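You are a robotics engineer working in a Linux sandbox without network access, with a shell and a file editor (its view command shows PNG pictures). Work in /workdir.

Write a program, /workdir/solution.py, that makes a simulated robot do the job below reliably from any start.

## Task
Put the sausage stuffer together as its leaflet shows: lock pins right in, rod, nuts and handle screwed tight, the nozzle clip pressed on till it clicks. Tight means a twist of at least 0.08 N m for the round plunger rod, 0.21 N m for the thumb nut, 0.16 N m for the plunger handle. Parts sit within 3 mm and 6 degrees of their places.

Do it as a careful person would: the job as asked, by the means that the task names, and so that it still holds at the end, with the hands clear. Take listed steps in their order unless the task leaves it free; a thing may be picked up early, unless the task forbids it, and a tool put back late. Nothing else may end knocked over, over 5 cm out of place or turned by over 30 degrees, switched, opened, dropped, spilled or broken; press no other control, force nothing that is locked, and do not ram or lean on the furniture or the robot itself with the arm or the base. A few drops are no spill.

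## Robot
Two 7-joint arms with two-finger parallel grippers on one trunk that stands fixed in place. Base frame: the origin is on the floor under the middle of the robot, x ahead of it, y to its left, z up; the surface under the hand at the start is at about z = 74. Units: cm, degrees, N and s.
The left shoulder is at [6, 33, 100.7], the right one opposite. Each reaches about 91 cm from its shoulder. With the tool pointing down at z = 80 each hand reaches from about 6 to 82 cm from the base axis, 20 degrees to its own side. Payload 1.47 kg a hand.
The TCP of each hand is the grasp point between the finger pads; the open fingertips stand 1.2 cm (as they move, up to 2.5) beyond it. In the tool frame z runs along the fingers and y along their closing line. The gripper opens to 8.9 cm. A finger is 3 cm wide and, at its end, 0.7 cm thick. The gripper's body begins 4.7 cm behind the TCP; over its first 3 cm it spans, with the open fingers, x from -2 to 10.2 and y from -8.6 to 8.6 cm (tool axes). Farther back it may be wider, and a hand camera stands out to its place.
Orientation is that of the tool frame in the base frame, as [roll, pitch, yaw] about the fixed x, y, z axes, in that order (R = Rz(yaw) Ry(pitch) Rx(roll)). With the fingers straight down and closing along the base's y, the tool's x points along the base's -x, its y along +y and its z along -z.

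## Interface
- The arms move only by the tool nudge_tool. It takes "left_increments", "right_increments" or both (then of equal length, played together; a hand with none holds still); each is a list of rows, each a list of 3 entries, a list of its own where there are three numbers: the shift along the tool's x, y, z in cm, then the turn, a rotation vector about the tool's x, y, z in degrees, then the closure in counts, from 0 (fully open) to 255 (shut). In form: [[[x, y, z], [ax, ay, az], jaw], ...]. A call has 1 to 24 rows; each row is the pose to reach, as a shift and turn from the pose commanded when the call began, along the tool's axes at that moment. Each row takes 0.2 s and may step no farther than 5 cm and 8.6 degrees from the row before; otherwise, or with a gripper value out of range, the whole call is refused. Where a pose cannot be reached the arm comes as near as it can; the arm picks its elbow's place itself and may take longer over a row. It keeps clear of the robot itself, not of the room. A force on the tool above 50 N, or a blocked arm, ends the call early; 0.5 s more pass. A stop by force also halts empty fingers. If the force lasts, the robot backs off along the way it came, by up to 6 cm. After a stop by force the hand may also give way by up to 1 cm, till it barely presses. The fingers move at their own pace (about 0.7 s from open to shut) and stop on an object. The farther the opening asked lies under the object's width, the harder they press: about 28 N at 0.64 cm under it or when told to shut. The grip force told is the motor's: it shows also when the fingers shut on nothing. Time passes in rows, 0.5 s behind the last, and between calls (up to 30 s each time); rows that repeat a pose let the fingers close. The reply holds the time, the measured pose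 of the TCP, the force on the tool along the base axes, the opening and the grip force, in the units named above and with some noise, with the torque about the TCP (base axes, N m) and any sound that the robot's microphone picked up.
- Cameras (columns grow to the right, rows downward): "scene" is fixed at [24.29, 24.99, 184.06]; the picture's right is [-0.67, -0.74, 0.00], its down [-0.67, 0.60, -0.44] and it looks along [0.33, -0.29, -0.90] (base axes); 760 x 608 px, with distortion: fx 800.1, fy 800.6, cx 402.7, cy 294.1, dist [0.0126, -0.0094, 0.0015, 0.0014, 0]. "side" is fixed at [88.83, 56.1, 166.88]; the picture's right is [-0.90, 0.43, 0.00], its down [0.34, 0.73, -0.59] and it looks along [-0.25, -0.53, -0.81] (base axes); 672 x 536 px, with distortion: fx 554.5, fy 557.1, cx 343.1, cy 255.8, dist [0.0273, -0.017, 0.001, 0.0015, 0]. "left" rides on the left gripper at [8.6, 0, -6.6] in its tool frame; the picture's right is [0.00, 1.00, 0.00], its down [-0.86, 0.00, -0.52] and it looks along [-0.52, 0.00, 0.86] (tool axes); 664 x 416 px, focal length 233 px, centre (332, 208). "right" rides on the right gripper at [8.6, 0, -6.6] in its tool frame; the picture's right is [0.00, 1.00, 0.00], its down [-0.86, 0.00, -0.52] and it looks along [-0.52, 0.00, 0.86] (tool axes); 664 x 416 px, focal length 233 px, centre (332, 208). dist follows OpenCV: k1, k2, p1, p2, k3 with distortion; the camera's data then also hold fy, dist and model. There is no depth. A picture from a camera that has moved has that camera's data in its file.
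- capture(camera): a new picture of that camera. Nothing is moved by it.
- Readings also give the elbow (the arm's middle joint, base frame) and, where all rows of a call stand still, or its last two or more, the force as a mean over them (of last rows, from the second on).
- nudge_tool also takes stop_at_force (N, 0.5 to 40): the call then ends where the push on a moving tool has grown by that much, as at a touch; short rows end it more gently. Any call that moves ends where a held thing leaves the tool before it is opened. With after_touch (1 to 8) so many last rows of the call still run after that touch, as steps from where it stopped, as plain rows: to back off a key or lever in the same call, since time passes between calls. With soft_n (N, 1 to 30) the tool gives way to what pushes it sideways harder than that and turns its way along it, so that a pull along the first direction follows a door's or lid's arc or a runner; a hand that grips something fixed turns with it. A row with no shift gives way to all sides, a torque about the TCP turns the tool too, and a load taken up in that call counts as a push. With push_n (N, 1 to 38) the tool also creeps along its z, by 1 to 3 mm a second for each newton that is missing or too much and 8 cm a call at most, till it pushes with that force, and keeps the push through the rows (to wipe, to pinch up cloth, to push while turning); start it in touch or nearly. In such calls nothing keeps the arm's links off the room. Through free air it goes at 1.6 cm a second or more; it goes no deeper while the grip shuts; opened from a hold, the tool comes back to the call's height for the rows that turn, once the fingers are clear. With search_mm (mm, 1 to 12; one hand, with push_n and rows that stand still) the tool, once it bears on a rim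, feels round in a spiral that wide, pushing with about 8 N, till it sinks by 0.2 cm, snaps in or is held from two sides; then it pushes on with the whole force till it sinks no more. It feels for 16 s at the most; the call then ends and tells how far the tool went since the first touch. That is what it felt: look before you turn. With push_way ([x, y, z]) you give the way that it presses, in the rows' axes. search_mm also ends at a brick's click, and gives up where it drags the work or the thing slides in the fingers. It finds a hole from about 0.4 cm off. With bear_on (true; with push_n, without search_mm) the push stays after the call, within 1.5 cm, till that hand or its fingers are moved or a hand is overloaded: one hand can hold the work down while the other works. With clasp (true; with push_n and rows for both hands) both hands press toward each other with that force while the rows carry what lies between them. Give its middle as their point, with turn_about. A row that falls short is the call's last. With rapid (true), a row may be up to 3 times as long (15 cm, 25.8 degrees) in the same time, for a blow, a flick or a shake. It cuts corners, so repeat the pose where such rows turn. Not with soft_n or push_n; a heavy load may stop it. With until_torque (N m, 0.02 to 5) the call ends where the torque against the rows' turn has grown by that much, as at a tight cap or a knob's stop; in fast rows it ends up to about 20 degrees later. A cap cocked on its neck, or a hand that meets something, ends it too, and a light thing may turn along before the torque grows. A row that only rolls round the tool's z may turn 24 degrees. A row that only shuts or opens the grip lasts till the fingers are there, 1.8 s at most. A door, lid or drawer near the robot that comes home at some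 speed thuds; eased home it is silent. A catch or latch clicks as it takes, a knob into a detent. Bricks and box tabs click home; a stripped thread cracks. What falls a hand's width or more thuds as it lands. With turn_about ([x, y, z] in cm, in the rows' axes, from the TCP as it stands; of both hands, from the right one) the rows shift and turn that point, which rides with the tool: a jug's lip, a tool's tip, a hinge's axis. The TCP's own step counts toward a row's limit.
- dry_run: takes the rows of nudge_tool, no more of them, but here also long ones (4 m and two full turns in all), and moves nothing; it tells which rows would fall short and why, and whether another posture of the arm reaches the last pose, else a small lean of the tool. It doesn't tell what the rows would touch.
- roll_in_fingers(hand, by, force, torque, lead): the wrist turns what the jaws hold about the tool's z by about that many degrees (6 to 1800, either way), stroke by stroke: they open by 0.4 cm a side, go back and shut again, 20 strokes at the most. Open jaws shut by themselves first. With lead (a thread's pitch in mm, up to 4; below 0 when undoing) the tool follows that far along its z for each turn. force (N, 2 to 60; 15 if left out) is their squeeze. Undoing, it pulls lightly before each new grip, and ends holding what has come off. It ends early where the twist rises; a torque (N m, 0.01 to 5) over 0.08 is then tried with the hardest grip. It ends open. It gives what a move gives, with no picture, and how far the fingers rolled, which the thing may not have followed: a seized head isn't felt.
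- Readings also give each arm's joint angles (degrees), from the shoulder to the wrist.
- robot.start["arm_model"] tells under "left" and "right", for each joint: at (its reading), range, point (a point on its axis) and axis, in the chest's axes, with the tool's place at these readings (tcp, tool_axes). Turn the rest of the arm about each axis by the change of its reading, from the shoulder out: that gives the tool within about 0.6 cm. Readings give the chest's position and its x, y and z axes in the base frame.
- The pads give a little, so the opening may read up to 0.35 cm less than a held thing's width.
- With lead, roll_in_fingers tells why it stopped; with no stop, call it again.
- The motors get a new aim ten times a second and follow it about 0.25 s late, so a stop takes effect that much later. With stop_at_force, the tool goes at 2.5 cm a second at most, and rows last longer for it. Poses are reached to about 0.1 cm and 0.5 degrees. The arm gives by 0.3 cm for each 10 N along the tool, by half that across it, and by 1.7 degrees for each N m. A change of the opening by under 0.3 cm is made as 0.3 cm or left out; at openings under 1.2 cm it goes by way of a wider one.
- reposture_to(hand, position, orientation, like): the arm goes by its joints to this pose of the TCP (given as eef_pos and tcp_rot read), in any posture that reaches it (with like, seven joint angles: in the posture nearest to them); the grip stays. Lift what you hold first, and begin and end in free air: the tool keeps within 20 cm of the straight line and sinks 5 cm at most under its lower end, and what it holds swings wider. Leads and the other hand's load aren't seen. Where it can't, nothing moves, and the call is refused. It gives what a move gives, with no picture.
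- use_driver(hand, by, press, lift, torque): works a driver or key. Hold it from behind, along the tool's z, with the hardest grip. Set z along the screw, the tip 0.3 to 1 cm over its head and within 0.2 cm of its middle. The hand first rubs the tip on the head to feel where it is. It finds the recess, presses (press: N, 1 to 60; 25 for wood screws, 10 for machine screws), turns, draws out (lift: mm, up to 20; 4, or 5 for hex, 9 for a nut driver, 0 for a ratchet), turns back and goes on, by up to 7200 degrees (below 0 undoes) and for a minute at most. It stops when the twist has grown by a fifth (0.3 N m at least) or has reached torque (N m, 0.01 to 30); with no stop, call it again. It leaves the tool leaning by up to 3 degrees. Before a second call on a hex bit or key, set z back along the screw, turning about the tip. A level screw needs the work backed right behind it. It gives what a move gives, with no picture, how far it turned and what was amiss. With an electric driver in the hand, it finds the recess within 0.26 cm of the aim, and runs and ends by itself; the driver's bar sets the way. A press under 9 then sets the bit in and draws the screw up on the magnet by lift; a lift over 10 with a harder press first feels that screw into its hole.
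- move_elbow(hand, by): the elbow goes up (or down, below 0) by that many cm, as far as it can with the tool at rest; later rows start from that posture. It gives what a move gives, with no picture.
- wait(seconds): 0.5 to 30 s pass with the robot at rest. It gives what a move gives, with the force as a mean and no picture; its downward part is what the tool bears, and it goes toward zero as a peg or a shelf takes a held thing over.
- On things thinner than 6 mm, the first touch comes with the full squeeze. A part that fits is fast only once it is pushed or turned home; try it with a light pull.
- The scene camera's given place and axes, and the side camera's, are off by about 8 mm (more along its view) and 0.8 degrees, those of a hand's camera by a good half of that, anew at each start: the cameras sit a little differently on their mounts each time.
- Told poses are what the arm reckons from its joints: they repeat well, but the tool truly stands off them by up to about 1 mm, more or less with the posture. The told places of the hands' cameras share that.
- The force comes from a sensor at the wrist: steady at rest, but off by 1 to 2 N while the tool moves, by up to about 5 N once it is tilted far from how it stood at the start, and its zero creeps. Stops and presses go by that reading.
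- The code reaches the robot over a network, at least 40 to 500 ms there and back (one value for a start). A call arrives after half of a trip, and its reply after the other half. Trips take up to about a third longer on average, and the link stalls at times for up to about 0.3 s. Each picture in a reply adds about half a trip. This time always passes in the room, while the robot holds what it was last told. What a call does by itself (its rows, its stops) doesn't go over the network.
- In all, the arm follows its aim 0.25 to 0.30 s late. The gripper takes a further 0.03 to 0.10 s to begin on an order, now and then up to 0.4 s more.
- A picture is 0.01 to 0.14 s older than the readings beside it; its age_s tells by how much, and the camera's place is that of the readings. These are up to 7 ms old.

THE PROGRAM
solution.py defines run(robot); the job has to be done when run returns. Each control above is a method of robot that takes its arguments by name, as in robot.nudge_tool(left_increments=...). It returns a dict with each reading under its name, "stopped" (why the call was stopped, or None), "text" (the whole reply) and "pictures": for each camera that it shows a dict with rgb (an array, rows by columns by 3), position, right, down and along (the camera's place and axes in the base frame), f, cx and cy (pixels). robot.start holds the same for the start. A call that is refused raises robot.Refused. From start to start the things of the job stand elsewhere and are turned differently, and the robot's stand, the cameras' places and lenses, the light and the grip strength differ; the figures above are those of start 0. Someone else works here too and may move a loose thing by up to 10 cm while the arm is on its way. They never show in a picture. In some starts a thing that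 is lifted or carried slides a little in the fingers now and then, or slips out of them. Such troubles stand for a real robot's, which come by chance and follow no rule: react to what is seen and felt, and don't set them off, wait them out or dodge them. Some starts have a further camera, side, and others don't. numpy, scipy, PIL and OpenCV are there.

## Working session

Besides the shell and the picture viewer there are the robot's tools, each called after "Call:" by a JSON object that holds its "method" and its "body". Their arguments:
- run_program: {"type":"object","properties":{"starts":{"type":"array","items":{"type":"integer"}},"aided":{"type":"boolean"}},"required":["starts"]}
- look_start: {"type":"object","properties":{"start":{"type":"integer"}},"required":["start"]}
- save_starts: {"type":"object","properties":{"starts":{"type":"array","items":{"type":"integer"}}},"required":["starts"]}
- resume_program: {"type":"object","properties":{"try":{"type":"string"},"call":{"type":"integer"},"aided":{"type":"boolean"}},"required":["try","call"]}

Start 0 reads:
t: 0.0
left_eef_pos: [41.23, 21.04, 102.44]
left_tcp_rot: [-180.0, 0.0, -179.9]
left_wrist_force: [0.0, 0.0, 0.0]
left_torque: [0.0, 0.0, 0.0]
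left_grip_width: 8.89
left_grip_force: 0.2
left_joint angles: [37.8, -21.6, -16.3, 127.9, -6.2, 73.0, -155.5]
left_elbow: [2.1, 37.9, 129.79]
right_eef_pos: [40.88, -21.51, 108.74]
right_tcp_rot: [179.9, 0.0, 179.8]
right_wrist_force: [0.0, 0.0, 0.0]
right_torque: [0.0, 0.0, 0.0]
right_grip_width: 8.89
right_grip_force: 0.0
right_joint angles: [56.1, -25.4, -29.5, 118.0, -12.2, 84.6, -149.6]
right_elbow: [3.4, -41.51, 129.08]
chest position: [0.01, 0.0, 100.71]
chest axes: [[1.0, 0.0, 0.0], [0.0, 1.0, 0.0], [0.0, 0.0, 1.0]]
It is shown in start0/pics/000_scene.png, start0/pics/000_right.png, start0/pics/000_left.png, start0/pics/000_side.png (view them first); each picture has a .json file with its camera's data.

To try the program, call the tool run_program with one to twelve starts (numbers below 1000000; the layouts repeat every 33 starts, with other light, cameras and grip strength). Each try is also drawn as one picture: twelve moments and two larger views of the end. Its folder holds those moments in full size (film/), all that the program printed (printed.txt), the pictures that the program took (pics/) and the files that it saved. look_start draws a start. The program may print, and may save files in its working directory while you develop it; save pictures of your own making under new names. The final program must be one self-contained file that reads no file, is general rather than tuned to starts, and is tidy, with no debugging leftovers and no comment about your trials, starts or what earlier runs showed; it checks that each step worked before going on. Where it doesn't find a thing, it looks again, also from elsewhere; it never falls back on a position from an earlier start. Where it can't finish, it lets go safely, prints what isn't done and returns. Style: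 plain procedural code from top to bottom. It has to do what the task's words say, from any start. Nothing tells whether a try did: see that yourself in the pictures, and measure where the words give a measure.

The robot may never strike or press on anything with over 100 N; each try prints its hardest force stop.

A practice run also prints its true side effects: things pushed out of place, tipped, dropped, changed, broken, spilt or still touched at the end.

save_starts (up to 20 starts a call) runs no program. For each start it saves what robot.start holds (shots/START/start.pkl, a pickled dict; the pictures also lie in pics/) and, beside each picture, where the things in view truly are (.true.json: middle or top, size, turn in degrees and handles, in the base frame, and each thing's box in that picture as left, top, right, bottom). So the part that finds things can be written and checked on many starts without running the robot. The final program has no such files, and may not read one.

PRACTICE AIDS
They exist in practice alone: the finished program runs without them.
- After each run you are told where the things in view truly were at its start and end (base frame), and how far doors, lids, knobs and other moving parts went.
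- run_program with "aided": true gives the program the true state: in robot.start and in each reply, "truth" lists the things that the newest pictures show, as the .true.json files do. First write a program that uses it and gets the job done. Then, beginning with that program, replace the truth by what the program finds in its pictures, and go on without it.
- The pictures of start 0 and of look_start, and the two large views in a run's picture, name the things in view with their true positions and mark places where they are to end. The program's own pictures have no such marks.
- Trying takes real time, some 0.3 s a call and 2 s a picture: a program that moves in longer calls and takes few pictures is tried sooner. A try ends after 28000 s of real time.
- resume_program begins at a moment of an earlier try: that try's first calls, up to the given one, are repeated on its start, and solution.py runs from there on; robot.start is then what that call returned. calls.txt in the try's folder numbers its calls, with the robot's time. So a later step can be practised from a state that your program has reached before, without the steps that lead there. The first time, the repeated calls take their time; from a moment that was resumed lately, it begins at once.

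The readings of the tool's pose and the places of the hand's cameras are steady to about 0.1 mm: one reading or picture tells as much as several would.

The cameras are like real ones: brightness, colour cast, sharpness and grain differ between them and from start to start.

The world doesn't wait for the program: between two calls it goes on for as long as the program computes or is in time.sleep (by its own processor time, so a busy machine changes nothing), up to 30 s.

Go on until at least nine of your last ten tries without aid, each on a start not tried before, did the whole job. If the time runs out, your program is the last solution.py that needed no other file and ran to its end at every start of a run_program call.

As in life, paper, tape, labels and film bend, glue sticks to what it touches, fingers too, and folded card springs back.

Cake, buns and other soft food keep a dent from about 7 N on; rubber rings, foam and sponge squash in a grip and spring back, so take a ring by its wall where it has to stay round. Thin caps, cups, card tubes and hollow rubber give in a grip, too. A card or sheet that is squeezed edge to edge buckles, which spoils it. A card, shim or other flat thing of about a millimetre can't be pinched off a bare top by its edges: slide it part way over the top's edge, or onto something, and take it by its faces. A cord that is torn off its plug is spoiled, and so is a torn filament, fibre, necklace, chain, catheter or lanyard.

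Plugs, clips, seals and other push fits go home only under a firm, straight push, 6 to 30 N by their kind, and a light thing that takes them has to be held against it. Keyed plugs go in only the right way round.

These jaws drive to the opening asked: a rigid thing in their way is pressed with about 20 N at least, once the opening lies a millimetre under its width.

```bash
cd /workdir; ls -laR . | head -60; nproc; free -g; python3 -c "import cv2, numpy, scipy; print(cv2.__version__, numpy.__version__, scipy.__version__)"
```

```text
.:
total 16
drwxr-xr-x  4 agent agent 4096 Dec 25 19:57 .
drwxr-xr-x 22 root  root  4096 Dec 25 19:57 ..
drwxr-xr-x  2 agent agent 4096 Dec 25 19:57 pics
drwxr-xr-x  3 agent agent 4096 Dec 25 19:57 start0

./pics:
total 8
drwxr-xr-x 2 agent agent 4096 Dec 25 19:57 .
drwxr-xr-x 4 agent agent 4096 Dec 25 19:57 ..

./start0:
total 12
drwxr-xr-x 3 agent agent 4096 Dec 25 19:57 .
drwxr-xr-x 4 agent agent 4096 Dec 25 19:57 ..
drwxr-xr-x 2 agent agent 4096 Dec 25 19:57 pics

./start0/pics:
total 1708
drwxr-xr-x 2 agent agent   4096 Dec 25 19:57 .
drwxr-xr-x 3 agent agent   4096 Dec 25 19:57 ..
-rw-r--r-- 1 agent agent    193 Jan  1  1970 000_left.json
-rw-r--r-- 1 agent agent 334998 Jan  1  1970 000_left.png
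-rw-r--r-- 1 agent agent    192 Jan  1  1970 000_right.json
-rw-r--r-- 1 agent agent 391358 Jan  1  1970 000_right.png
-rw-r--r-- 1 agent agent    275 Jan  1  1970 000_scene.json
-rw-r--r-- 1 agent agent 561758 Jan  1  1970 000_scene.png
-rw-r--r-- 1 agent agent    270 Jan  1  1970 000_side.json
-rw-r--r-- 1 agent agent 427237 Jan  1  1970 000_side.png
2
               total        used        free      shared  buff/cache   available
Mem:               3           0           3           0           0           3
Swap:              0           0           0
4.12.0 2.3.5 1.16.1
```

View /workdir/start0/pics/000_scene.png

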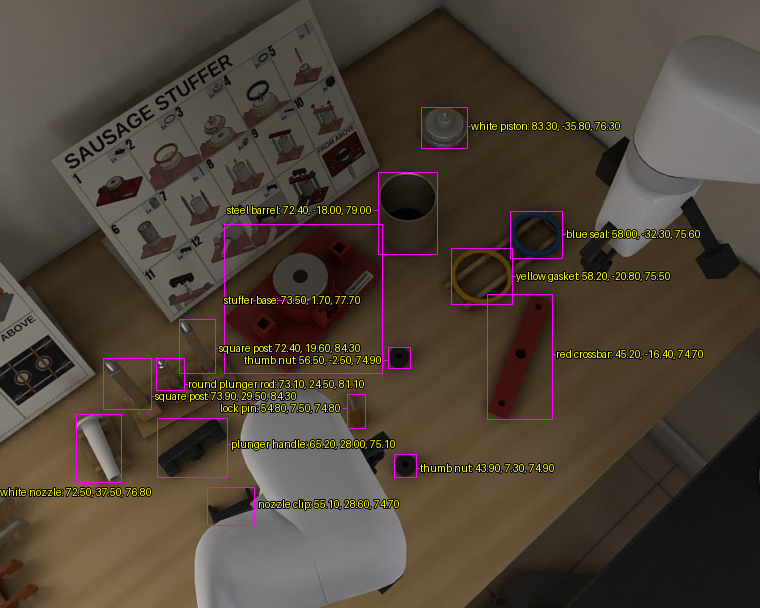

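View /workdir/start0/pics/000_side.png

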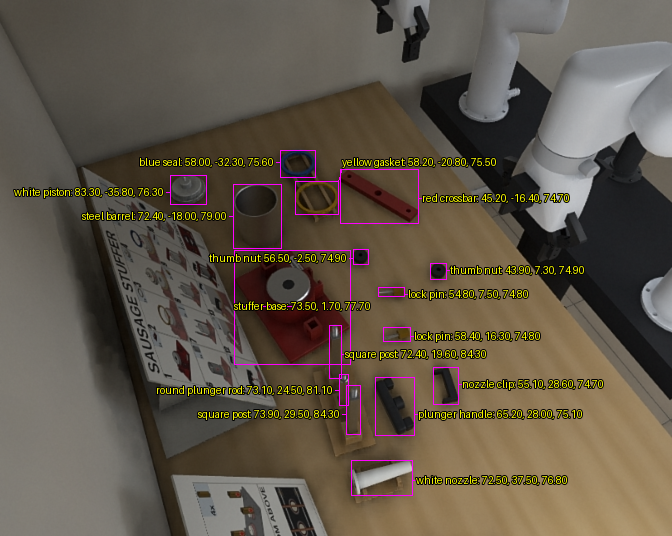

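View /workdir/start0/pics/000_left.png

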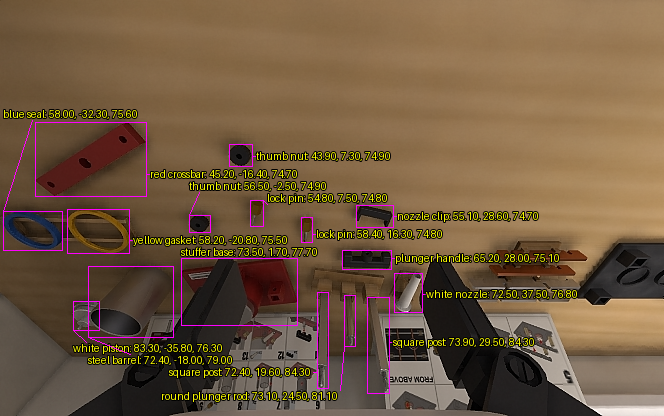

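View /workdir/start0/pics/000_right.png

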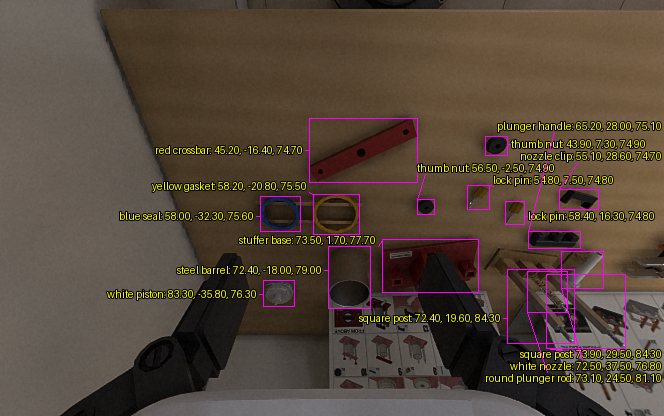

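Call:
{"method": "save_starts", "body": {"starts": [0,1,2,3,4,5,6,7,8,9,10,11,12,13,14,15,16,17,18,19]}}

```text
shots/0: start.pkl, pics/000_scene.true.json, pics/000_right.true.json, pics/000_left.true.json, pics/000_side.true.json
shots/1: start.pkl, pics/000_scene.true.json, pics/000_right.true.json, pics/000_left.true.json, pics/000_side.true.json
shots/2: start.pkl, pics/000_scene.true.json, pics/000_right.true.json, pics/000_left.true.json, pics/000_side.true.json
shots/3: start.pkl, pics/000_scene.true.json, pics/000_right.true.json, pics/000_left.true.json, pics/000_side.true.json
shots/4: start.pkl, pics/000_scene.true.json, pics/000_right.true.json, pics/000_left.true.json, pics/000_side.true.json
shots/5: start.pkl, pics/000_scene.true.json, pics/000_right.true.json, pics/000_left.true.json, pics/000_side.true.json
shots/6: start.pkl, pics/000_scene.true.json, pics/000_right.true.json, pics/000_left.true.json, pics/000_side.true.json
shots/7: start.pkl, pics/000_scene.true.json, pics/000_right.true.json, pics/000_left.true.json, pics/000_side.true.json
shots/8: start.pkl, pics/000_scene.true.json, pics/000_right.true.json, pics/000_left.true.json, pics/000_side.true.json
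shots/9: start.pkl, pics/000_scene.true.json, pics/000_right.true.json, pics/000_left.true.json, pics/000_side.true.json
shots/10: start.pkl, pics/000_scene.true.json, pics/000_right.true.json, pics/000_left.true.json, pics/000_side.true.json
shots/11: start.pkl, pics/000_scene.true.json, pics/000_right.true.json, pics/000_left.true.json, pics/000_side.true.json
shots/12: start.pkl, pics/000_scene.true.json, pics/000_right.true.json, pics/000_left.true.json, pics/000_side.true.json
shots/13: start.pkl, pics/000_scene.true.json, pics/000_right.true.json, pics/000_left.true.json, pics/000_side.true.json
shots/14: start.pkl, pics/000_scene.true.json, pics/000_right.true.json, pics/000_left.true.json, pics/000_side.true.json
shots/15: start.pkl, pics/000_scene.true.json, pics/000_right.true.json, pics/000_left.true.json, pics/000_side.true.json
shots/16: start.pkl, pics/000_scene.true.json, pics/000_right.true.json, pics/000_left.true.json, pics/000_side.true.json
shots/17: start.pkl, pics/000_scene.true.json, pics/000_right.true.json, pics/000_left.true.json, pics/000_side.true.json
shots/18: start.pkl, pics/000_scene.true.json, pics/000_right.true.json, pics/000_left.true.json, pics/000_side.true.json
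shots/19: start.pkl, pics/000_scene.true.json, pics/000_right.true.json, pics/000_left.true.json, pics/000_side.true.json
```

```bash
cd /workdir; cat start0/pics/*.json; ls shots shots/0 shots/0/pics; cat shots/0/pics/*scene.true.json; pip list 2>/dev/null; which gcc g++ cc clang
```

```text
{"position": [32.63, 21.16, 109.1], "right": [0.0001, 1.0, -0.0011], "down": [0.8563, 0.0005, 0.5165], "along": [0.5165, -0.0009, -0.8563], "f": 233.0, "cx": 332.0, "cy": 208.0, "age_s": 0.044}{"position": [32.28, -21.44, 115.38], "right": [0.0037, 1.0, -0.0], "down": [0.8564, -0.0031, 0.5164], "along": [0.5164, -0.002, -0.8564], "f": 233.0, "cx": 332.0, "cy": 208.0, "age_s": 0.055}{"position": [24.29, 24.99, 184.06], "right": [-0.6672, -0.7449, 0.0], "down": [-0.6697, 0.5999, -0.4378], "along": [0.3261, -0.2921, -0.8991], "f": 800.1, "cx": 402.7, "cy": 294.1, "fy": 800.6, "dist": [0.0126, -0.0094, 0.0015, 0.0014, 0], "model": "radial", "age_s": 0.055}{"position": [88.83, 56.1, 166.88], "right": [-0.9043, 0.4269, 0.0], "down": [0.3445, 0.7297, -0.5906], "along": [-0.2521, -0.5341, -0.807], "f": 554.5, "cx": 343.1, "cy": 255.8, "fy": 557.1, "dist": [0.0273, -0.017, 0.001, 0.0015, 0], "model": "radial", "age_s": 0.035}shots:
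0
1
10
11
12
13
14
15
16
17
18
19
2
3
4
5
6
7
8
9

shots/0:
pics
start.pkl

shots/0/pics:
000_left.json
000_left.png
000_left.true.json
000_right.json
000_right.png
000_right.true.json
000_scene.json
000_scene.png
000_scene.true.json
000_side.json
000_side.png
000_side.true.json
{"time_s": 0.0, "things": [{"name": "stuffer base", "centre": [73.5, 1.7, 77.7], "size": [21.6, 13.2, 7.4], "yaw": -81.0, "tilt": 0, "foot_top_z": [74.0, 81.4], "box": [224, 224, 382, 373]}, {"name": "yellow gasket", "centre": [58.2, -20.8, 75.5], "size": [9.4, 9.4, 0.6], "yaw": -91.0, "tilt": 0, "foot_top_z": [75.2, 75.8], "box": [451, 248, 512, 304]}, {"name": "white piston", "centre": [83.3, -35.8, 76.3], "size": [7.9, 7.9, 4.6], "yaw": 152.0, "tilt": 0, "foot_top_z": [74.0, 78.6], "box": [421, 107, 467, 148]}, {"name": "blue seal", "centre": [58.0, -32.3, 75.6], "size": [8.0, 8.0, 0.8], "yaw": -91.0, "tilt": 0, "foot_top_z": [75.2, 76.0], "box": [510, 211, 562, 258]}, {"name": "steel barrel", "centre": [72.4, -18.0, 79.0], "size": [8.7, 8.7, 10.0], "yaw": -99.0, "tilt": 0, "foot_top_z": [74.0, 84.0], "box": [378, 172, 437, 254]}, {"name": "square post", "centre": [73.9, 29.5, 84.3], "size": [1.4, 1.4, 19.1], "yaw": -99.0, "tilt": 0, "foot_top_z": [74.8, 93.9], "box": [103, 358, 151, 409]}, {"name": "lock pin", "centre": [58.4, 16.3, 74.8], "size": [1.9, 1.6, 5.0], "yaw": -97.0, "tilt": 90, "foot_top_z": [74.0, 75.6]}, {"name": "square post", "centre": [72.4, 19.6, 84.3], "size": [1.4, 1.4, 19.1], "yaw": -99.0, "tilt": 0, "foot_top_z": [74.8, 93.9], "box": [179, 319, 215, 373]}, {"name": "lock pin", "centre": [54.8, 7.5, 74.8], "size": [1.9, 1.6, 5.0], "yaw": -111.0, "tilt": 90, "foot_top_z": [74.0, 75.6], "box": [347, 394, 365, 428]}, {"name": "red crossbar", "centre": [45.2, -16.4, 74.7], "size":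 [19.6, 3.2, 1.4], "yaw": -64.0, "tilt": 0, "foot_top_z": [74.0, 75.4], "box": [487, 294, 552, 419]}, {"name": "white nozzle", "centre": [72.5, 37.5, 76.8], "size": [3.6, 3.6, 9.2], "yaw": -99.0, "tilt": 90, "foot_top_z": [74.9, 78.7], "box": [76, 414, 121, 482]}, {"name": "thumb nut", "centre": [43.9, 7.3, 74.9], "size": [3.0, 2.9, 1.8], "yaw": -24.0, "tilt": 0, "foot_top_z": [74.0, 75.8], "box": [394, 454, 416, 477]}, {"name": "thumb nut", "centre": [56.5, -2.5, 74.9], "size": [3.0, 2.9, 1.8], "yaw": 45.0, "tilt": 0, "foot_top_z": [74.0, 75.8], "box": [388, 347, 410, 368]}, {"name": "round plunger rod", "centre": [73.1, 24.5, 81.1], "size": [1.4, 1.4, 12.7], "yaw": -99.0, "tilt": 0, "foot_top_z": [74.8, 87.5], "box": [156, 358, 184, 390]}, {"name": "plunger handle", "centre": [65.2, 28.0, 75.1], "size": [9.6, 2.2, 3.2], "yaw": 88.0, "tilt": 90, "foot_top_z": [74.0, 76.2], "box": [157, 418, 227, 477]}, {"name": "nozzle clip", "centre": [55.1, 28.6, 74.7], "size": [5.9, 1.4, 2.8], "yaw": -105.0, "tilt": 90, "foot_top_z": [74.0, 75.4], "box": [207, 487, 254, 525]}]}which: no gcc in (/usr/local/sbin:/usr/local/bin:/usr/sbin:/usr/bin:/sbin:/bin)
which: no g++ in (/usr/local/sbin:/usr/local/bin:/usr/sbin:/usr/bin:/sbin:/bin)
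which: no cc in (/usr/local/sbin:/usr/local/bin:/usr/sbin:/usr/bin:/sbin:/bin)
which: no clang in (/usr/local/sbin:/usr/local/bin:/usr/sbin:/usr/bin:/sbin:/bin)
```

Call:
{"method": "save_starts", "body": {"starts": [20,21,22,23,24,25,26,27,28,29,30,31,32,33,34,35,66,67,68,69]}}

```text
shots/20: start.pkl, pics/000_scene.true.json, pics/000_right.true.json, pics/000_left.true.json, pics/000_side.true.json
shots/21: start.pkl, pics/000_scene.true.json, pics/000_right.true.json, pics/000_left.true.json, pics/000_side.true.json
shots/22: start.pkl, pics/000_scene.true.json, pics/000_right.true.json, pics/000_left.true.json, pics/000_side.true.json
shots/23: start.pkl, pics/000_scene.true.json, pics/000_right.true.json, pics/000_left.true.json, pics/000_side.true.json
shots/24: start.pkl, pics/000_scene.true.json, pics/000_right.true.json, pics/000_left.true.json, pics/000_side.true.json
shots/25: start.pkl, pics/000_scene.true.json, pics/000_right.true.json, pics/000_left.true.json, pics/000_side.true.json
shots/26: start.pkl, pics/000_scene.true.json, pics/000_right.true.json, pics/000_left.true.json, pics/000_side.true.json
shots/27: start.pkl, pics/000_scene.true.json, pics/000_right.true.json, pics/000_left.true.json, pics/000_side.true.json
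shots/28: start.pkl, pics/000_scene.true.json, pics/000_right.true.json, pics/000_left.true.json, pics/000_side.true.json
shots/29: start.pkl, pics/000_scene.true.json, pics/000_right.true.json, pics/000_left.true.json, pics/000_side.true.json
shots/30: start.pkl, pics/000_scene.true.json, pics/000_right.true.json, pics/000_left.true.json, pics/000_side.true.json
shots/31: start.pkl, pics/000_scene.true.json, pics/000_right.true.json, pics/000_left.true.json, pics/000_side.true.json
shots/32: start.pkl, pics/000_scene.true.json, pics/000_right.true.json, pics/000_left.true.json, pics/000_side.true.json
shots/33: start.pkl, pics/000_scene.true.json, pics/000_right.true.json, pics/000_left.true.json, pics/000_side.true.json
shots/34: start.pkl, pics/000_scene.true.json, pics/000_right.true.json, pics/000_left.true.json, pics/000_side.true.json
shots/35: start.pkl, pics/000_scene.true.json, pics/000_right.true.json, pics/000_left.true.json, pics/000_side.true.json
shots/66: start.pkl, pics/000_scene.true.json, pics/000_right.true.json, pics/000_left.true.json, pics/000_side.true.json
shots/67: start.pkl, pics/000_scene.true.json, pics/000_right.true.json, pics/000_left.true.json, pics/000_side.true.json
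shots/68: start.pkl, pics/000_scene.true.json, pics/000_right.true.json, pics/000_left.true.json, pics/000_side.true.json
shots/69: start.pkl, pics/000_scene.true.json, pics/000_right.true.json, pics/000_left.true.json, pics/000_side.true.json
```

```bash
cd /workdir; mkdir -p dev tmp; cat > dev/a.py <<'E'
import pickle, json, glob, numpy as np, cv2
s=pickle.load(open('shots/0/start.pkl','rb'))
for k,v in s.items():
    if k=='pictures':
        for c,p in v.items(): print(c,{a:(b if a!='rgb' else b.shape) for a,b in p.items()})
    else: print(k,repr(v))
E
python3 dev/a.py; python3 -c "
import cv2
im=cv2.imread('/workdir/shots/0/pics/000_scene.png')
c=im[0:330,40:400]
c=cv2.resize(c,None,fx=4,fy=4,interpolation=cv2.INTER_CUBIC)
c=cv2.convertScaleAbs(c,alpha=1.7)
cv2.imwrite('/workdir/tmp/a.png',c)"
```

```text
stopped None
text 't: 0.0\nleft_eef_pos: [41.23, 21.04, 102.44]\nleft_tcp_rot: [-180.0, 0.0, -179.9]\nleft_wrist_force: [0.0, 0.0, 0.0]\nleft_torque: [0.0, 0.0, 0.0]\nleft_grip_width: 8.89\nleft_grip_force: 0.2\nleft_joint angles: [37.8, -21.6, -16.3, 127.9, -6.2, 73.0, -155.5]\nleft_elbow: [2.1, 37.9, 129.79]\nright_eef_pos: [40.88, -21.51, 108.74]\nright_tcp_rot: [179.9, 0.0, 179.8]\nright_wrist_force: [0.0, 0.0, 0.0]\nright_torque: [0.0, 0.0, 0.0]\nright_grip_width: 8.89\nright_grip_force: 0.0\nright_joint angles: [56.1, -25.4, -29.5, 118.0, -12.2, 84.6, -149.6]\nright_elbow: [3.4, -41.51, 129.08]\nchest position: [0.01, 0.0, 100.71]\nchest axes: [[1.0, 0.0, 0.0], [0.0, 1.0, 0.0], [0.0, 0.0, 1.0]]'
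t 0.0
left_eef_pos [41.23, 21.04, 102.44]
left_tcp_rot [-180.0, 0.0, -179.9]
left_wrist_force [0.0, 0.0, 0.0]
left_torque [0.0, 0.0, 0.0]
left_grip_width 8.89
left_grip_force 0.2
left_joint angles [37.8, -21.6, -16.3, 127.9, -6.2, 73.0, -155.5]
left_elbow [2.1, 37.9, 129.79]
right_eef_pos [40.88, -21.51, 108.74]
right_tcp_rot [179.9, 0.0, 179.8]
right_wrist_force [0.0, 0.0, 0.0]
right_torque [0.0, 0.0, 0.0]
right_grip_width 8.89
right_grip_force 0.0
right_joint angles [56.1, -25.4, -29.5, 118.0, -12.2, 84.6, -149.6]
right_elbow [3.4, -41.51, 129.08]
chest position [0.01, 0.0, 100.71]
chest axes [[1.0, 0.0, 0.0], [0.0, 1.0, 0.0], [0.0, 0.0, 1.0]]
scene {'position': array([ 24.29,  24.99, 184.06]), 'right': array([-0.6672, -0.7449,  0.    ]), 'down': array([-0.6697,  0.5999, -0.4378]), 'along': array([ 0.3261, -0.2921, -0.8991]), 'f': 800.1, 'cx': 402.7, 'cy': 294.1, 'fy': 800.6, 'dist': array([ 0.0126, -0.0094,  0.0015,  0.0014,  0.    ]), 'model': 'radial', 'age_s': 0.055, 'rgb': (608, 760, 3)}
right {'position': array([ 32.28, -21.44, 115.38]), 'right': array([ 0.0037,  1.    , -0.    ]), 'down': array([ 0.8564, -0.0031,  0.5164]), 'along': array([ 0.5164, -0.002 , -0.8564]), 'f': 233.0, 'cx': 332.0, 'cy': 208.0, 'age_s': 0.055, 'rgb': (416, 664, 3)}
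left {'position': array([ 32.63,  21.16, 109.1 ]), 'right': array([ 1.0e-04,  1.0e+00, -1.1e-03]), 'down': array([8.563e-01, 5.000e-04, 5.165e-01]), 'along': array([ 0.5165, -0.0009, -0.8563]), 'f': 233.0, 'cx': 332.0, 'cy': 208.0, 'age_s': 0.044, 'rgb': (416, 664, 3)}
side {'position': array([ 88.83,  56.1 , 166.88]), 'right': array([-0.9043,  0.4269,  0.    ]), 'down': array([ 0.3445,  0.7297, -0.5906]), 'along': array([-0.2521, -0.5341, -0.807 ]), 'f': 554.5, 'cx': 343.1, 'cy': 255.8, 'fy': 557.1, 'dist': array([ 0.0273, -0.017 ,  0.001 ,  0.0015,  0.    ]), 'model': 'radial', 'age_s': 0.035, 'rgb': (536, 672, 3)}
arm_model {'left': {'at': [37.81, -21.56, -16.31, 127.88, -6.19, 73.01, -155.52], 'range': [[-175.0, 175.0], [-116.0, 118.0], [-175.0, 175.0], [-3.0, 181.0], [-175.0, 175.0], [-95.0, 178.0], [-175.0, 175.0]], 'point': [[6.0, 33.0, 0.0], [6.0, 33.0, 0.0], [-2.51, 39.6, 27.25], [2.1, 37.89, 29.1], [34.32, 24.19, 26.44], [34.32, 24.19, 26.44], [41.24, 21.05, 16.74]], 'axis': [[0.0, 0.0, -1.0], [0.6131, 0.79, 0.0], [0.2903, -0.2253, -0.93], [0.382, 0.9184, -0.1032], [-0.8707, 0.3951, 0.2927], [0.4132, 0.9106, -0.0001], [0.0005, -0.0001, 1.0]], 'slides': [False, False, False, False, False, False, False], 'tcp': [41.23, 21.05, 1.76], 'tool_axes': [[-1.0, -0.0013, 0.0005], [-0.0012, 1.0, 0.0001], [-0.0005, 0.0001, -1.0]]}, 'right': {'at': [56.08, -25.42, -29.48, 118.02, -12.17, 84.59, -149.65], 'range': [[-175.0, 175.0], [-116.0, 118.0], [-175.0, 175.0], [-3.0, 181.0], [-175.0, 175.0], [-95.0, 178.0], [-175.0, 175.0]], 'point': [[6.0, -33.0, 0.0], [6.0, -33.0, 0.0], [-1.02, -43.44, 26.46], [3.43, -41.45, 28.42], [34.34, -25.36, 32.73], [34.34, -25.36, 32.73], [40.9, -21.53, 23.03]], 'axis': [[0.0, 0.0, 1.0], [-0.8298, 0.5581, 0.0], [-0.2396, -0.3562, 0.9032], [-0.4744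, 0.8546, 0.2112], [0.8604, 0.5009, -0.0943], [-0.503, 0.8643, 0.0014], [-0.0008, 0.0012, -1.0]], 'slides': [False, False, False, False, False, False, False], 'tcp': [40.89, -21.51, 8.05], 'tool_axes': [[-1.0, 0.0027, 0.0008], [0.0027, 1.0, 0.0012], [-0.0008, 0.0012, -1.0]]}}
```

View /workdir/tmp/a.png

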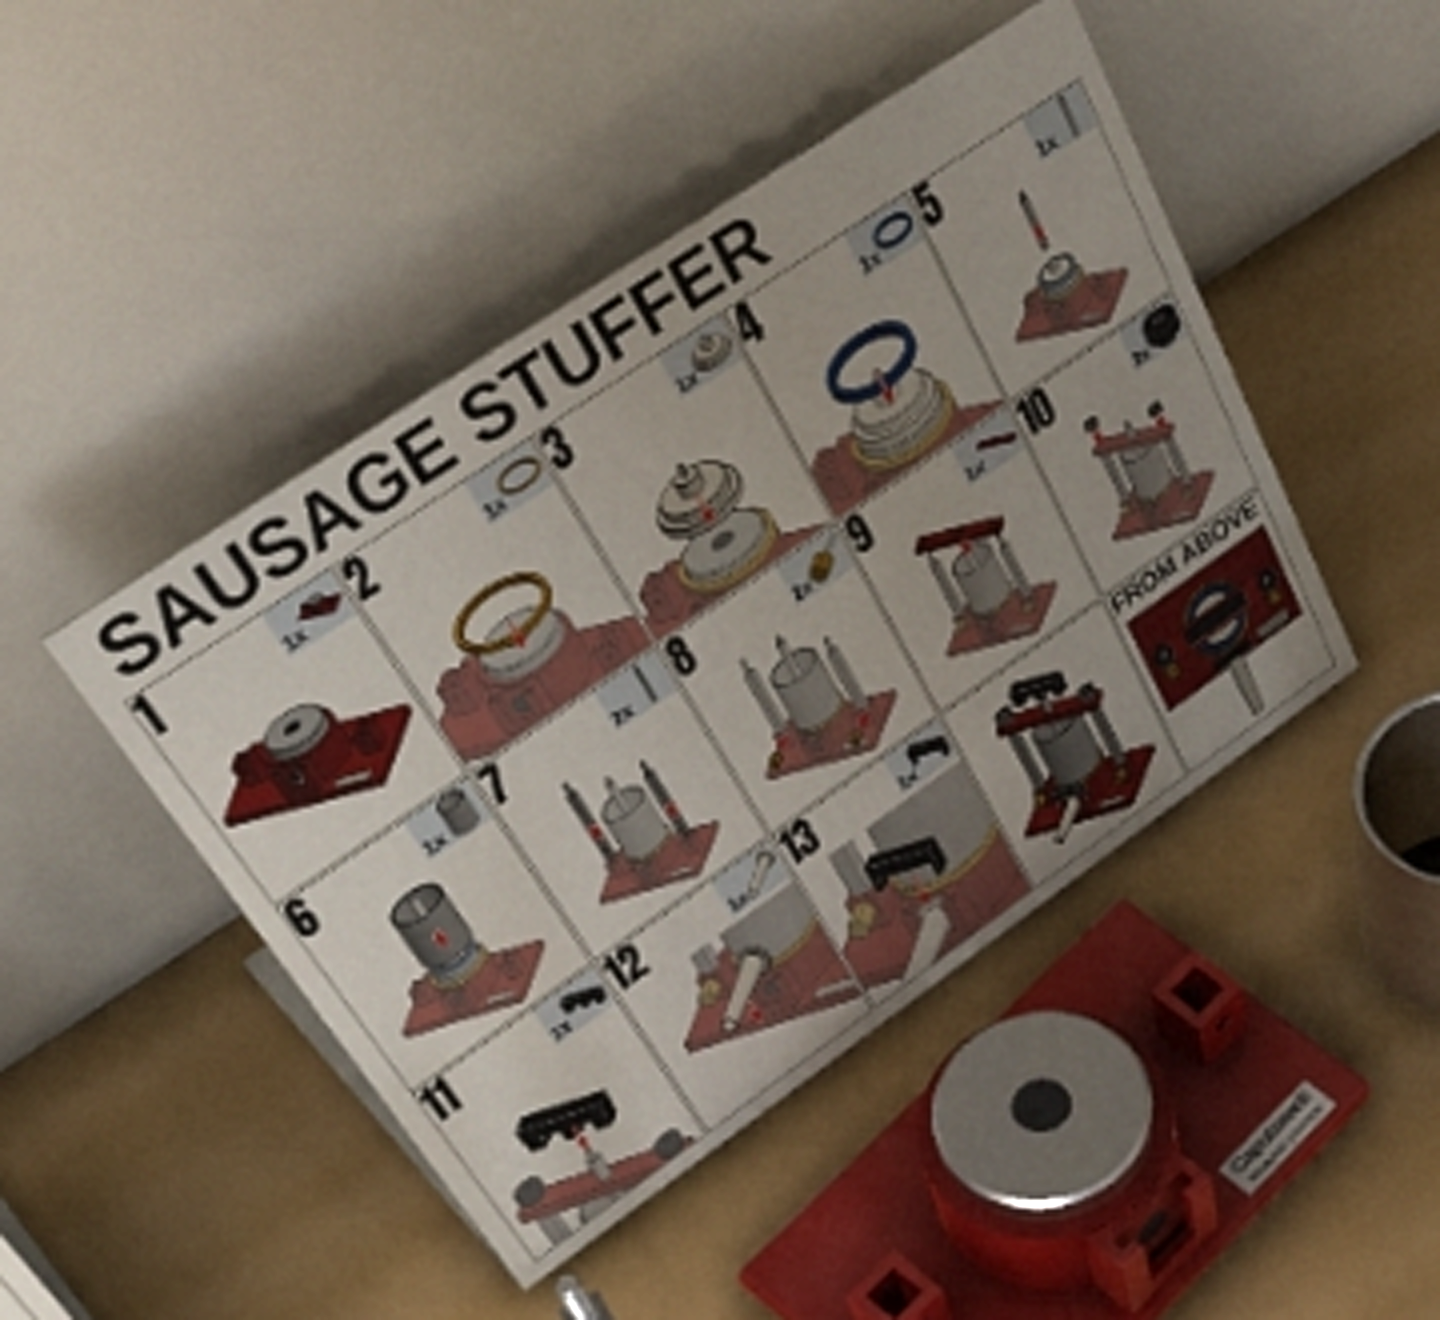

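```bash
cd /workdir; cat > dev/b.py <<'E'
import pickle, json, glob, numpy as np, cv2
def truth(n):
    T=[]
    for f in sorted(glob.glob(f'shots/{n}/pics/*.true.json')):
        for t in json.load(open(f))['things']:
            if not any(u['name']==t['name'] and u['centre']==t['centre'] for u in T): T.append(t)
    return T
names=None
for n in list(range(36))+[66,67,68,69]:
    s=pickle.load(open(f'shots/{n}/start.pkl','rb'))
    T=truth(n)
    T.sort(key=lambda t:t['name'])
    ab={'stuffer base':'B','yellow gasket':'G','white piston':'Pi','blue seal':'S','steel barrel':'Ba','square post':'Po','lock pin':'pin','red crossbar':'X','white nozzle':'N','thumb nut':'nut','round plunger rod':'R','plunger handle':'H','nozzle clip':'C'}
    print(n,len(T),'side' in s['pictures'],'z',T[-1]['foot_top_z'][0],' '.join(f"{ab.get(t['name'],t['name'])}({t['centre'][0]:.0f},{t['centre'][1]:.0f},{t['yaw']:.0f})" for t in T))
E
python3 dev/b.py
```

```text
0 16 True z 75.2 S(58,-32,-91) pin(58,16,-97) pin(55,8,-111) C(55,29,-105) H(65,28,88) X(45,-16,-64) R(73,24,-99) Po(74,30,-99) Po(72,20,-99) Ba(72,-18,-99) B(74,2,-81) nut(44,7,-24) nut(56,-2,45) N(72,38,-99) Pi(83,-36,152) G(58,-21,-91)
1 16 True z 75.2 S(46,-20,-98) pin(52,19,-106) pin(54,12,-98) C(45,18,-43) H(61,25,4) X(63,-22,97) R(72,33,-97) Po(73,38,-97) Po(72,28,-97) Ba(74,-11,-89) B(66,8,-98) nut(53,6,-83) nut(40,11,73) N(48,37,-88) Pi(78,-31,47) G(47,-8,-98)
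2 16 True z 75.2 S(52,-25,-94) pin(55,18,-82) pin(58,12,-107) C(45,30,112) H(56,29,-2) X(41,-15,-107) R(74,30,-90) Po(74,36,-90) Po(74,26,-90) Ba(69,-13,123) B(70,8,-92) nut(52,5,-163) nut(46,4,-58) N(50,39,-96) Pi(69,-31,-83) G(53,-14,-94)
3 16 True z 75.2 S(46,-31,-110) pin(52,11,-71) pin(54,5,-62) C(56,19,-95) H(62,21,-85) X(63,-26,-85) R(72,22,-88) Po(72,27,-88) Po(72,17,-88) Ba(73,-22,3) B(69,-2,-91) nut(52,-3,132) nut(46,-1,-30) N(66,36,-118) Pi(71,-43,166) G(50,-20,-110)
4 16 True z 75.2 S(53,-34,-85) pin(53,5,-103) pin(57,1,-89) C(44,29,-164) H(63,15,141) X(68,-44,172) R(74,20,-90) Po(74,26,-90) Po(74,16,-90) Ba(35,-10,-4) B(70,-4,-83) nut(57,-6,96) nut(50,-2,73) N(61,25,-90) Pi(69,-22,156) G(52,-22,-85)
5 16 True z 75.2 S(56,-23,-81) pin(53,14,-95) pin(53,9,-60) C(52,26,82) H(60,30,51) X(37,-13,-114) R(72,32,-85) Po(71,36,-85) Po(72,26,-85) Ba(72,-12,-84) B(66,8,-92) nut(46,9,38) nut(52,3,-30) N(59,45,-76) Pi(74,-31,31) G(54,-11,-81)
6 16 True z 75.2 S(56,-30,-76) pin(49,9,-92) pin(56,-2,-78) C(33,15,125) H(62,22,-100) X(64,-32,-91) R(72,23,-87) Po(71,28,-87) Po(72,18,-87) Ba(73,-16,-90) B(69,2,-96) nut(40,0,-59) nut(52,-10,-17) N(69,38,-58) Pi(76,-32,3) G(53,-19,-76)
7 16 True z 75.2 S(52,-22,-81) pin(52,18,-73) pin(57,13,-80) C(62,32,-43) H(63,23,-30) X(61,-28,-90) R(74,30,-90) Po(74,36,-90) Po(74,26,-90) Ba(74,-15,-88) B(70,6,-86) nut(59,4,108) nut(59,-7,-33) N(54,45,-108) Pi(78,-32,-155) G(50,-10,-81)
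8 16 True z 75.2 S(47,-33,-89) pin(52,10,-97) pin(50,2,-73) C(41,20,-23) H(65,18,-76) X(63,-27,-93) R(73,20,-92) Po(73,25,-92) Po(73,15,-92) Ba(72,-21,-95) B(65,-2,-88) nut(46,-5,36) nut(50,-13,-94) N(54,35,-125) Pi(78,-36,137) G(47,-22,-89)
9 16 True z 75.2 S(44,-21,-111) pin(50,19,-112) pin(56,12,-121) C(40,24,-168) H(55,27,-138) X(69,-15,-86) R(72,32,-88) Po(72,37,-88) Po(72,27,-88) Ba(81,-32,-157) B(68,10,-93) nut(45,8,10) nut(57,6,-93) N(58,46,-121) Pi(66,-33,-39) G(48,-10,-111)
10 16 True z 75.2 S(53,-26,-74) pin(55,4,-69) pin(54,11,-99) C(57,28,93) H(45,33,-172) X(63,-16,-90) R(67,29,-77) Po(66,33,-77) Po(68,24,-77) Ba(72,-13,-172) B(67,8,-93) nut(44,-6,147) nut(45,12,1) N(63,45,-75) Pi(70,-34,-30) G(50,-15,-74)
11 16 True z 75.2 S(52,-25,-96) pin(51,16,-105) pin(53,7,-93) C(47,22,-5) H(59,34,-178) X(60,-37,13) R(74,30,-90) Po(74,36,-90) Po(74,26,-90) Ba(66,-12,118) B(66,8,-90) nut(55,1,78) nut(43,-5,-90) N(62,42,-58) Pi(69,-27,10) G(53,-13,-96)
12 16 True z 75.2 S(52,-27,-86) pin(49,18,-61) pin(50,8,-81) C(59,23,171) H(54,34,-4) X(62,-21,85) R(70,29,-87) Po(70,34,-87) Po(71,24,-87) Ba(72,-16,-149) B(68,8,-87) nut(56,-1,-80) nut(41,-11,125) N(59,42,-101) Pi(77,-32,19) G(52,-16,-86)
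13 16 True z 75.2 S(45,-19,-116) pin(49,14,-99) pin(50,10,-92) C(40,16,-41) H(60,26,-90) X(64,-28,98) R(72,29,-99) Po(73,34,-99) Po(71,24,-99) Ba(73,-10,-98) B(66,8,-92) nut(50,2,174) nut(45,2,106) N(62,43,-87) Pi(81,-23,165) G(50,-8,-116)
14 16 True z 75.2 S(52,-23,-100) pin(58,16,-56) pin(59,9,-73) C(61,36,72) H(69,30,-132) X(68,-16,-88) R(78,30,-90) Po(78,36,-90) Po(78,26,-90) Ba(78,-15,-68) B(72,9,-85) nut(44,6,-41) nut(55,-0,-121) N(61,45,-64) Pi(74,-32,-6) G(54,-12,-100)
15 16 True z 75.2 S(47,-22,-74) pin(51,16,-97) pin(56,21,-83) C(48,22,164) H(59,34,7) X(63,-14,-85) R(74,30,-90) Po(74,36,-90) Po(74,26,-90) Ba(72,-14,-92) B(68,10,-96) nut(54,6,-38) nut(57,-5,77) N(52,43,-77) Pi(90,-21,140) G(44,-11,-74)
16 16 True z 75.2 S(56,-20,-94) pin(52,15,-85) pin(54,10,-110) C(64,41,-12) H(56,20,179) X(67,-18,-87) R(75,28,-105) Po(76,33,-105) Po(73,24,-105) Ba(77,-13,163) B(72,7,-94) nut(58,2,-28) nut(43,3,123) N(53,38,-99) Pi(88,-26,-55) G(56,-9,-94)
17 16 True z 75.2 S(47,-29,-90) pin(56,10,-104) pin(52,4,-66) C(56,31,-27) H(61,21,-166) X(65,-21,-91) R(74,26,-90) Po(74,30,-90) Po(74,20,-90) Ba(73,-17,-94) B(68,2,-93) nut(58,-14,122) nut(55,-5,-85) N(49,38,-86) Pi(85,-32,-153) G(47,-18,-90)
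18 16 True z 75.2 S(53,-33,-99) pin(55,8,-96) pin(54,-3,-88) C(48,3,-78) H(59,17,-58) X(64,-30,-88) R(74,20,-90) Po(74,26,-90) Po(74,16,-90) Ba(73,-26,-76) B(68,-3,-94) nut(47,-10,-143) nut(43,-17,-113) N(61,30,-86) Pi(74,-43,-129) G(55,-22,-99)
19 16 True z 75.2 S(55,-26,-81) pin(53,15,-116) pin(52,10,-79) C(40,13,-78) H(60,26,129) X(64,-16,-90) R(73,30,-95) Po(73,35,-95) Po(72,25,-95) Ba(72,-13,-76) B(65,7,-93) nut(45,4,-137) nut(43,-5,20) N(54,43,-68) Pi(74,-26,46) G(53,-15,-81)
20 16 True z 75.2 S(58,-27,-91) pin(54,9,-94) pin(56,3,-100) C(52,17,-66) H(67,24,-155) X(69,-21,-91) R(77,27,-87) Po(77,32,-87) Po(78,22,-87) Ba(77,-18,-91) B(69,3,-90) nut(53,-3,15) nut(46,-18,-9) N(55,28,-78) Pi(81,-29,-36) G(59,-15,-91)
21 16 True z 75.2 S(49,-22,-93) pin(49,15,-110) pin(53,2,-115) C(51,26,-97) H(65,33,-90) X(64,-16,-90) R(72,34,-87) Po(72,39,-87) Po(72,29,-87) Ba(73,-10,-93) B(68,9,-112) nut(43,17,7) nut(38,-10,76) N(47,38,-95) Pi(63,-34,168) G(50,-10,-93)
22 16 True z 75.2 S(50,-24,-106) pin(48,15,-77) pin(57,15,-88) C(48,27,56) H(62,31,140) X(63,-17,-89) R(73,32,-86) Po(73,37,-86) Po(73,27,-86) Ba(72,-11,-89) B(70,8,-85) nut(55,5,164) nut(53,-3,-17) N(55,43,-86) Pi(72,-24,-107) G(53,-12,-106)
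23 16 True z 75.2 S(50,-34,-80) pin(64,11,-78) pin(54,6,-88) C(37,12,-9) H(55,18,-134) X(62,-28,-90) R(72,24,-85) Po(72,29,-85) Po(73,19,-85) Ba(72,-24,-84) B(67,-4,-89) nut(54,-4,-82) nut(55,-11,-86) N(57,30,-103) Pi(79,-39,19) G(48,-23,-80)
24 16 True z 75.2 S(45,-26,-126) pin(54,10,-111) pin(53,-5,-99) C(54,18,-124) H(62,26,71) X(62,-25,90) R(73,29,-85) Po(73,34,-85) Po(73,24,-85) Ba(71,-18,-57) B(68,5,-91) nut(41,8,9) nut(48,2,-35) N(58,38,-103) Pi(78,-32,-130) G(51,-17,-126)
25 16 True z 75.2 S(51,-26,-95) pin(63,26,-80) pin(51,11,-100) C(49,17,20) H(57,32,-165) X(63,-17,-91) R(74,30,-90) Po(74,36,-90) Po(74,26,-90) Ba(72,-15,-90) B(67,8,-91) nut(50,5,-142) nut(52,-5,-77) N(51,41,-61) Pi(76,-29,-177) G(52,-14,-95)
26 16 True z 75.2 S(56,-23,-90) pin(66,21,-108) pin(51,-0,-84) C(35,16,109) H(52,24,-41) X(61,-33,168) R(72,34,-85) Po(71,39,-85) Po(72,29,-85) Ba(69,-13,-104) B(65,7,-88) nut(45,4,158) nut(38,-7,-72) N(60,41,-71) Pi(81,-25,-106) G(56,-11,-90)
27 16 True z 75.2 S(56,-26,-88) pin(52,14,-85) pin(52,6,-102) C(48,21,-148) H(55,31,76) X(64,-14,-84) R(73,33,-89) Po(73,38,-89) Po(74,28,-89) Ba(73,-11,-97) B(66,9,-98) nut(46,9,49) nut(42,-11,164) N(66,46,-79) Pi(93,-21,151) G(55,-14,-88)
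28 16 True z 75.2 S(54,-22,-90) pin(54,5,-61) pin(51,14,-57) C(50,28,-111) H(61,28,-117) X(62,-25,91) R(73,32,-96) Po(73,37,-96) Po(72,27,-96) Ba(71,-12,-85) B(65,8,-88) nut(54,-1,-15) nut(44,4,-61) N(59,42,-72) Pi(85,-32,56) G(54,-11,-90)
29 16 True z 75.2 S(55,-23,-88) pin(48,16,-100) pin(49,7,-89) C(36,17,109) H(57,26,-68) X(50,-34,16) R(73,28,-102) Po(74,33,-102) Po(72,23,-102) Ba(69,-16,-86) B(68,7,-87) nut(47,2,-26) nut(45,-16,-40) N(57,39,-120) Pi(71,-28,-121) G(54,-12,-88)
30 16 True z 75.2 S(51,-25,-84) pin(48,17,-98) pin(48,9,-82) C(50,31,79) H(60,26,-162) X(63,-15,-96) R(73,35,-87) Po(73,40,-87) Po(73,30,-87) Ba(73,-18,109) B(67,10,-96) nut(56,5,0) nut(45,-4,4) N(59,38,-68) Pi(78,-35,20) G(50,-13,-84)
31 16 True z 75.2 S(53,-24,-91) pin(46,10,-95) pin(54,-4,-59) C(50,30,-6) H(58,24,-11) X(62,-18,-88) R(72,31,-99) Po(73,36,-99) Po(72,26,-99) Ba(73,-13,-100) B(66,8,-89) nut(55,11,118) nut(46,-3,-58) N(59,36,-94) Pi(71,-24,-2) G(53,-13,-91)
32 16 True z 75.2 S(51,-30,-104) pin(55,10,-94) pin(57,17,-95) C(43,11,99) H(60,25,-116) X(64,-25,-92) R(75,23,-88) Po(74,28,-88) Po(75,18,-88) Ba(72,-20,-89) B(67,2,-89) nut(51,-3,-97) nut(44,-4,68) N(61,35,-111) Pi(79,-36,171) G(54,-19,-104)
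33 16 True z 75.2 S(58,-32,-91) pin(58,16,-97) pin(55,8,-111) C(55,29,-105) H(65,28,88) X(45,-16,-64) R(73,24,-99) Po(74,30,-99) Po(72,20,-99) Ba(72,-18,-99) B(74,2,-81) nut(44,7,-24) nut(56,-2,45) N(72,38,-99) Pi(83,-36,152) G(58,-21,-91)
34 16 True z 75.2 S(46,-20,-98) pin(52,19,-106) pin(54,12,-98) C(45,18,-43) H(61,25,4) X(63,-22,97) R(72,33,-97) Po(73,38,-97) Po(72,28,-97) Ba(74,-11,-89) B(66,8,-98) nut(53,6,-83) nut(40,11,73) N(48,37,-88) Pi(78,-31,47) G(47,-8,-98)
35 16 True z 75.2 S(52,-25,-94) pin(55,18,-82) pin(58,12,-107) C(45,30,112) H(56,29,-2) X(41,-15,-107) R(74,30,-90) Po(74,36,-90) Po(74,26,-90) Ba(69,-13,123) B(70,8,-92) nut(52,5,-163) nut(46,4,-58) N(50,39,-96) Pi(69,-31,-83) G(53,-14,-94)
66 16 True z 75.2 S(58,-32,-91) pin(58,16,-97) pin(55,8,-111) C(55,29,-105) H(65,28,88) X(45,-16,-64) R(73,24,-99) Po(74,30,-99) Po(72,20,-99) Ba(72,-18,-99) B(74,2,-81) nut(44,7,-24) nut(56,-2,45) N(72,38,-99) Pi(83,-36,152) G(58,-21,-91)
67 16 True z 75.2 S(46,-20,-98) pin(52,19,-106) pin(54,12,-98) C(45,18,-43) H(61,25,4) X(63,-22,97) R(72,33,-97) Po(73,38,-97) Po(72,28,-97) Ba(74,-11,-89) B(66,8,-98) nut(53,6,-83) nut(40,11,73) N(48,37,-88) Pi(78,-31,47) G(47,-8,-98)
68 16 True z 75.2 S(52,-25,-94) pin(55,18,-82) pin(58,12,-107) C(45,30,112) H(56,29,-2) X(41,-15,-107) R(74,30,-90) Po(74,36,-90) Po(74,26,-90) Ba(69,-13,123) B(70,8,-92) nut(52,5,-163) nut(46,4,-58) N(50,39,-96) Pi(69,-31,-83) G(53,-14,-94)
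69 16 True z 75.2 S(46,-31,-110) pin(52,11,-71) pin(54,5,-62) C(56,19,-95) H(62,21,-85) X(63,-26,-85) R(72,22,-88) Po(72,27,-88) Po(72,17,-88) Ba(73,-22,3) B(69,-2,-91) nut(52,-3,132) nut(46,-1,-30) N(66,36,-118) Pi(71,-43,166) G(50,-20,-110)
```

```bash
cd /workdir; python3 -c "
import cv2,numpy as np
ims=[cv2.resize(cv2.imread(f'shots/{n}/pics/000_scene.png'),(570,456),interpolation=cv2.INTER_AREA) for n in range(1,13)]
cv2.imwrite('tmp/a.png',np.vstack([np.hstack(ims[i:i+3]) for i in range(0,12,3)]))"
```

```text
(no output)
```

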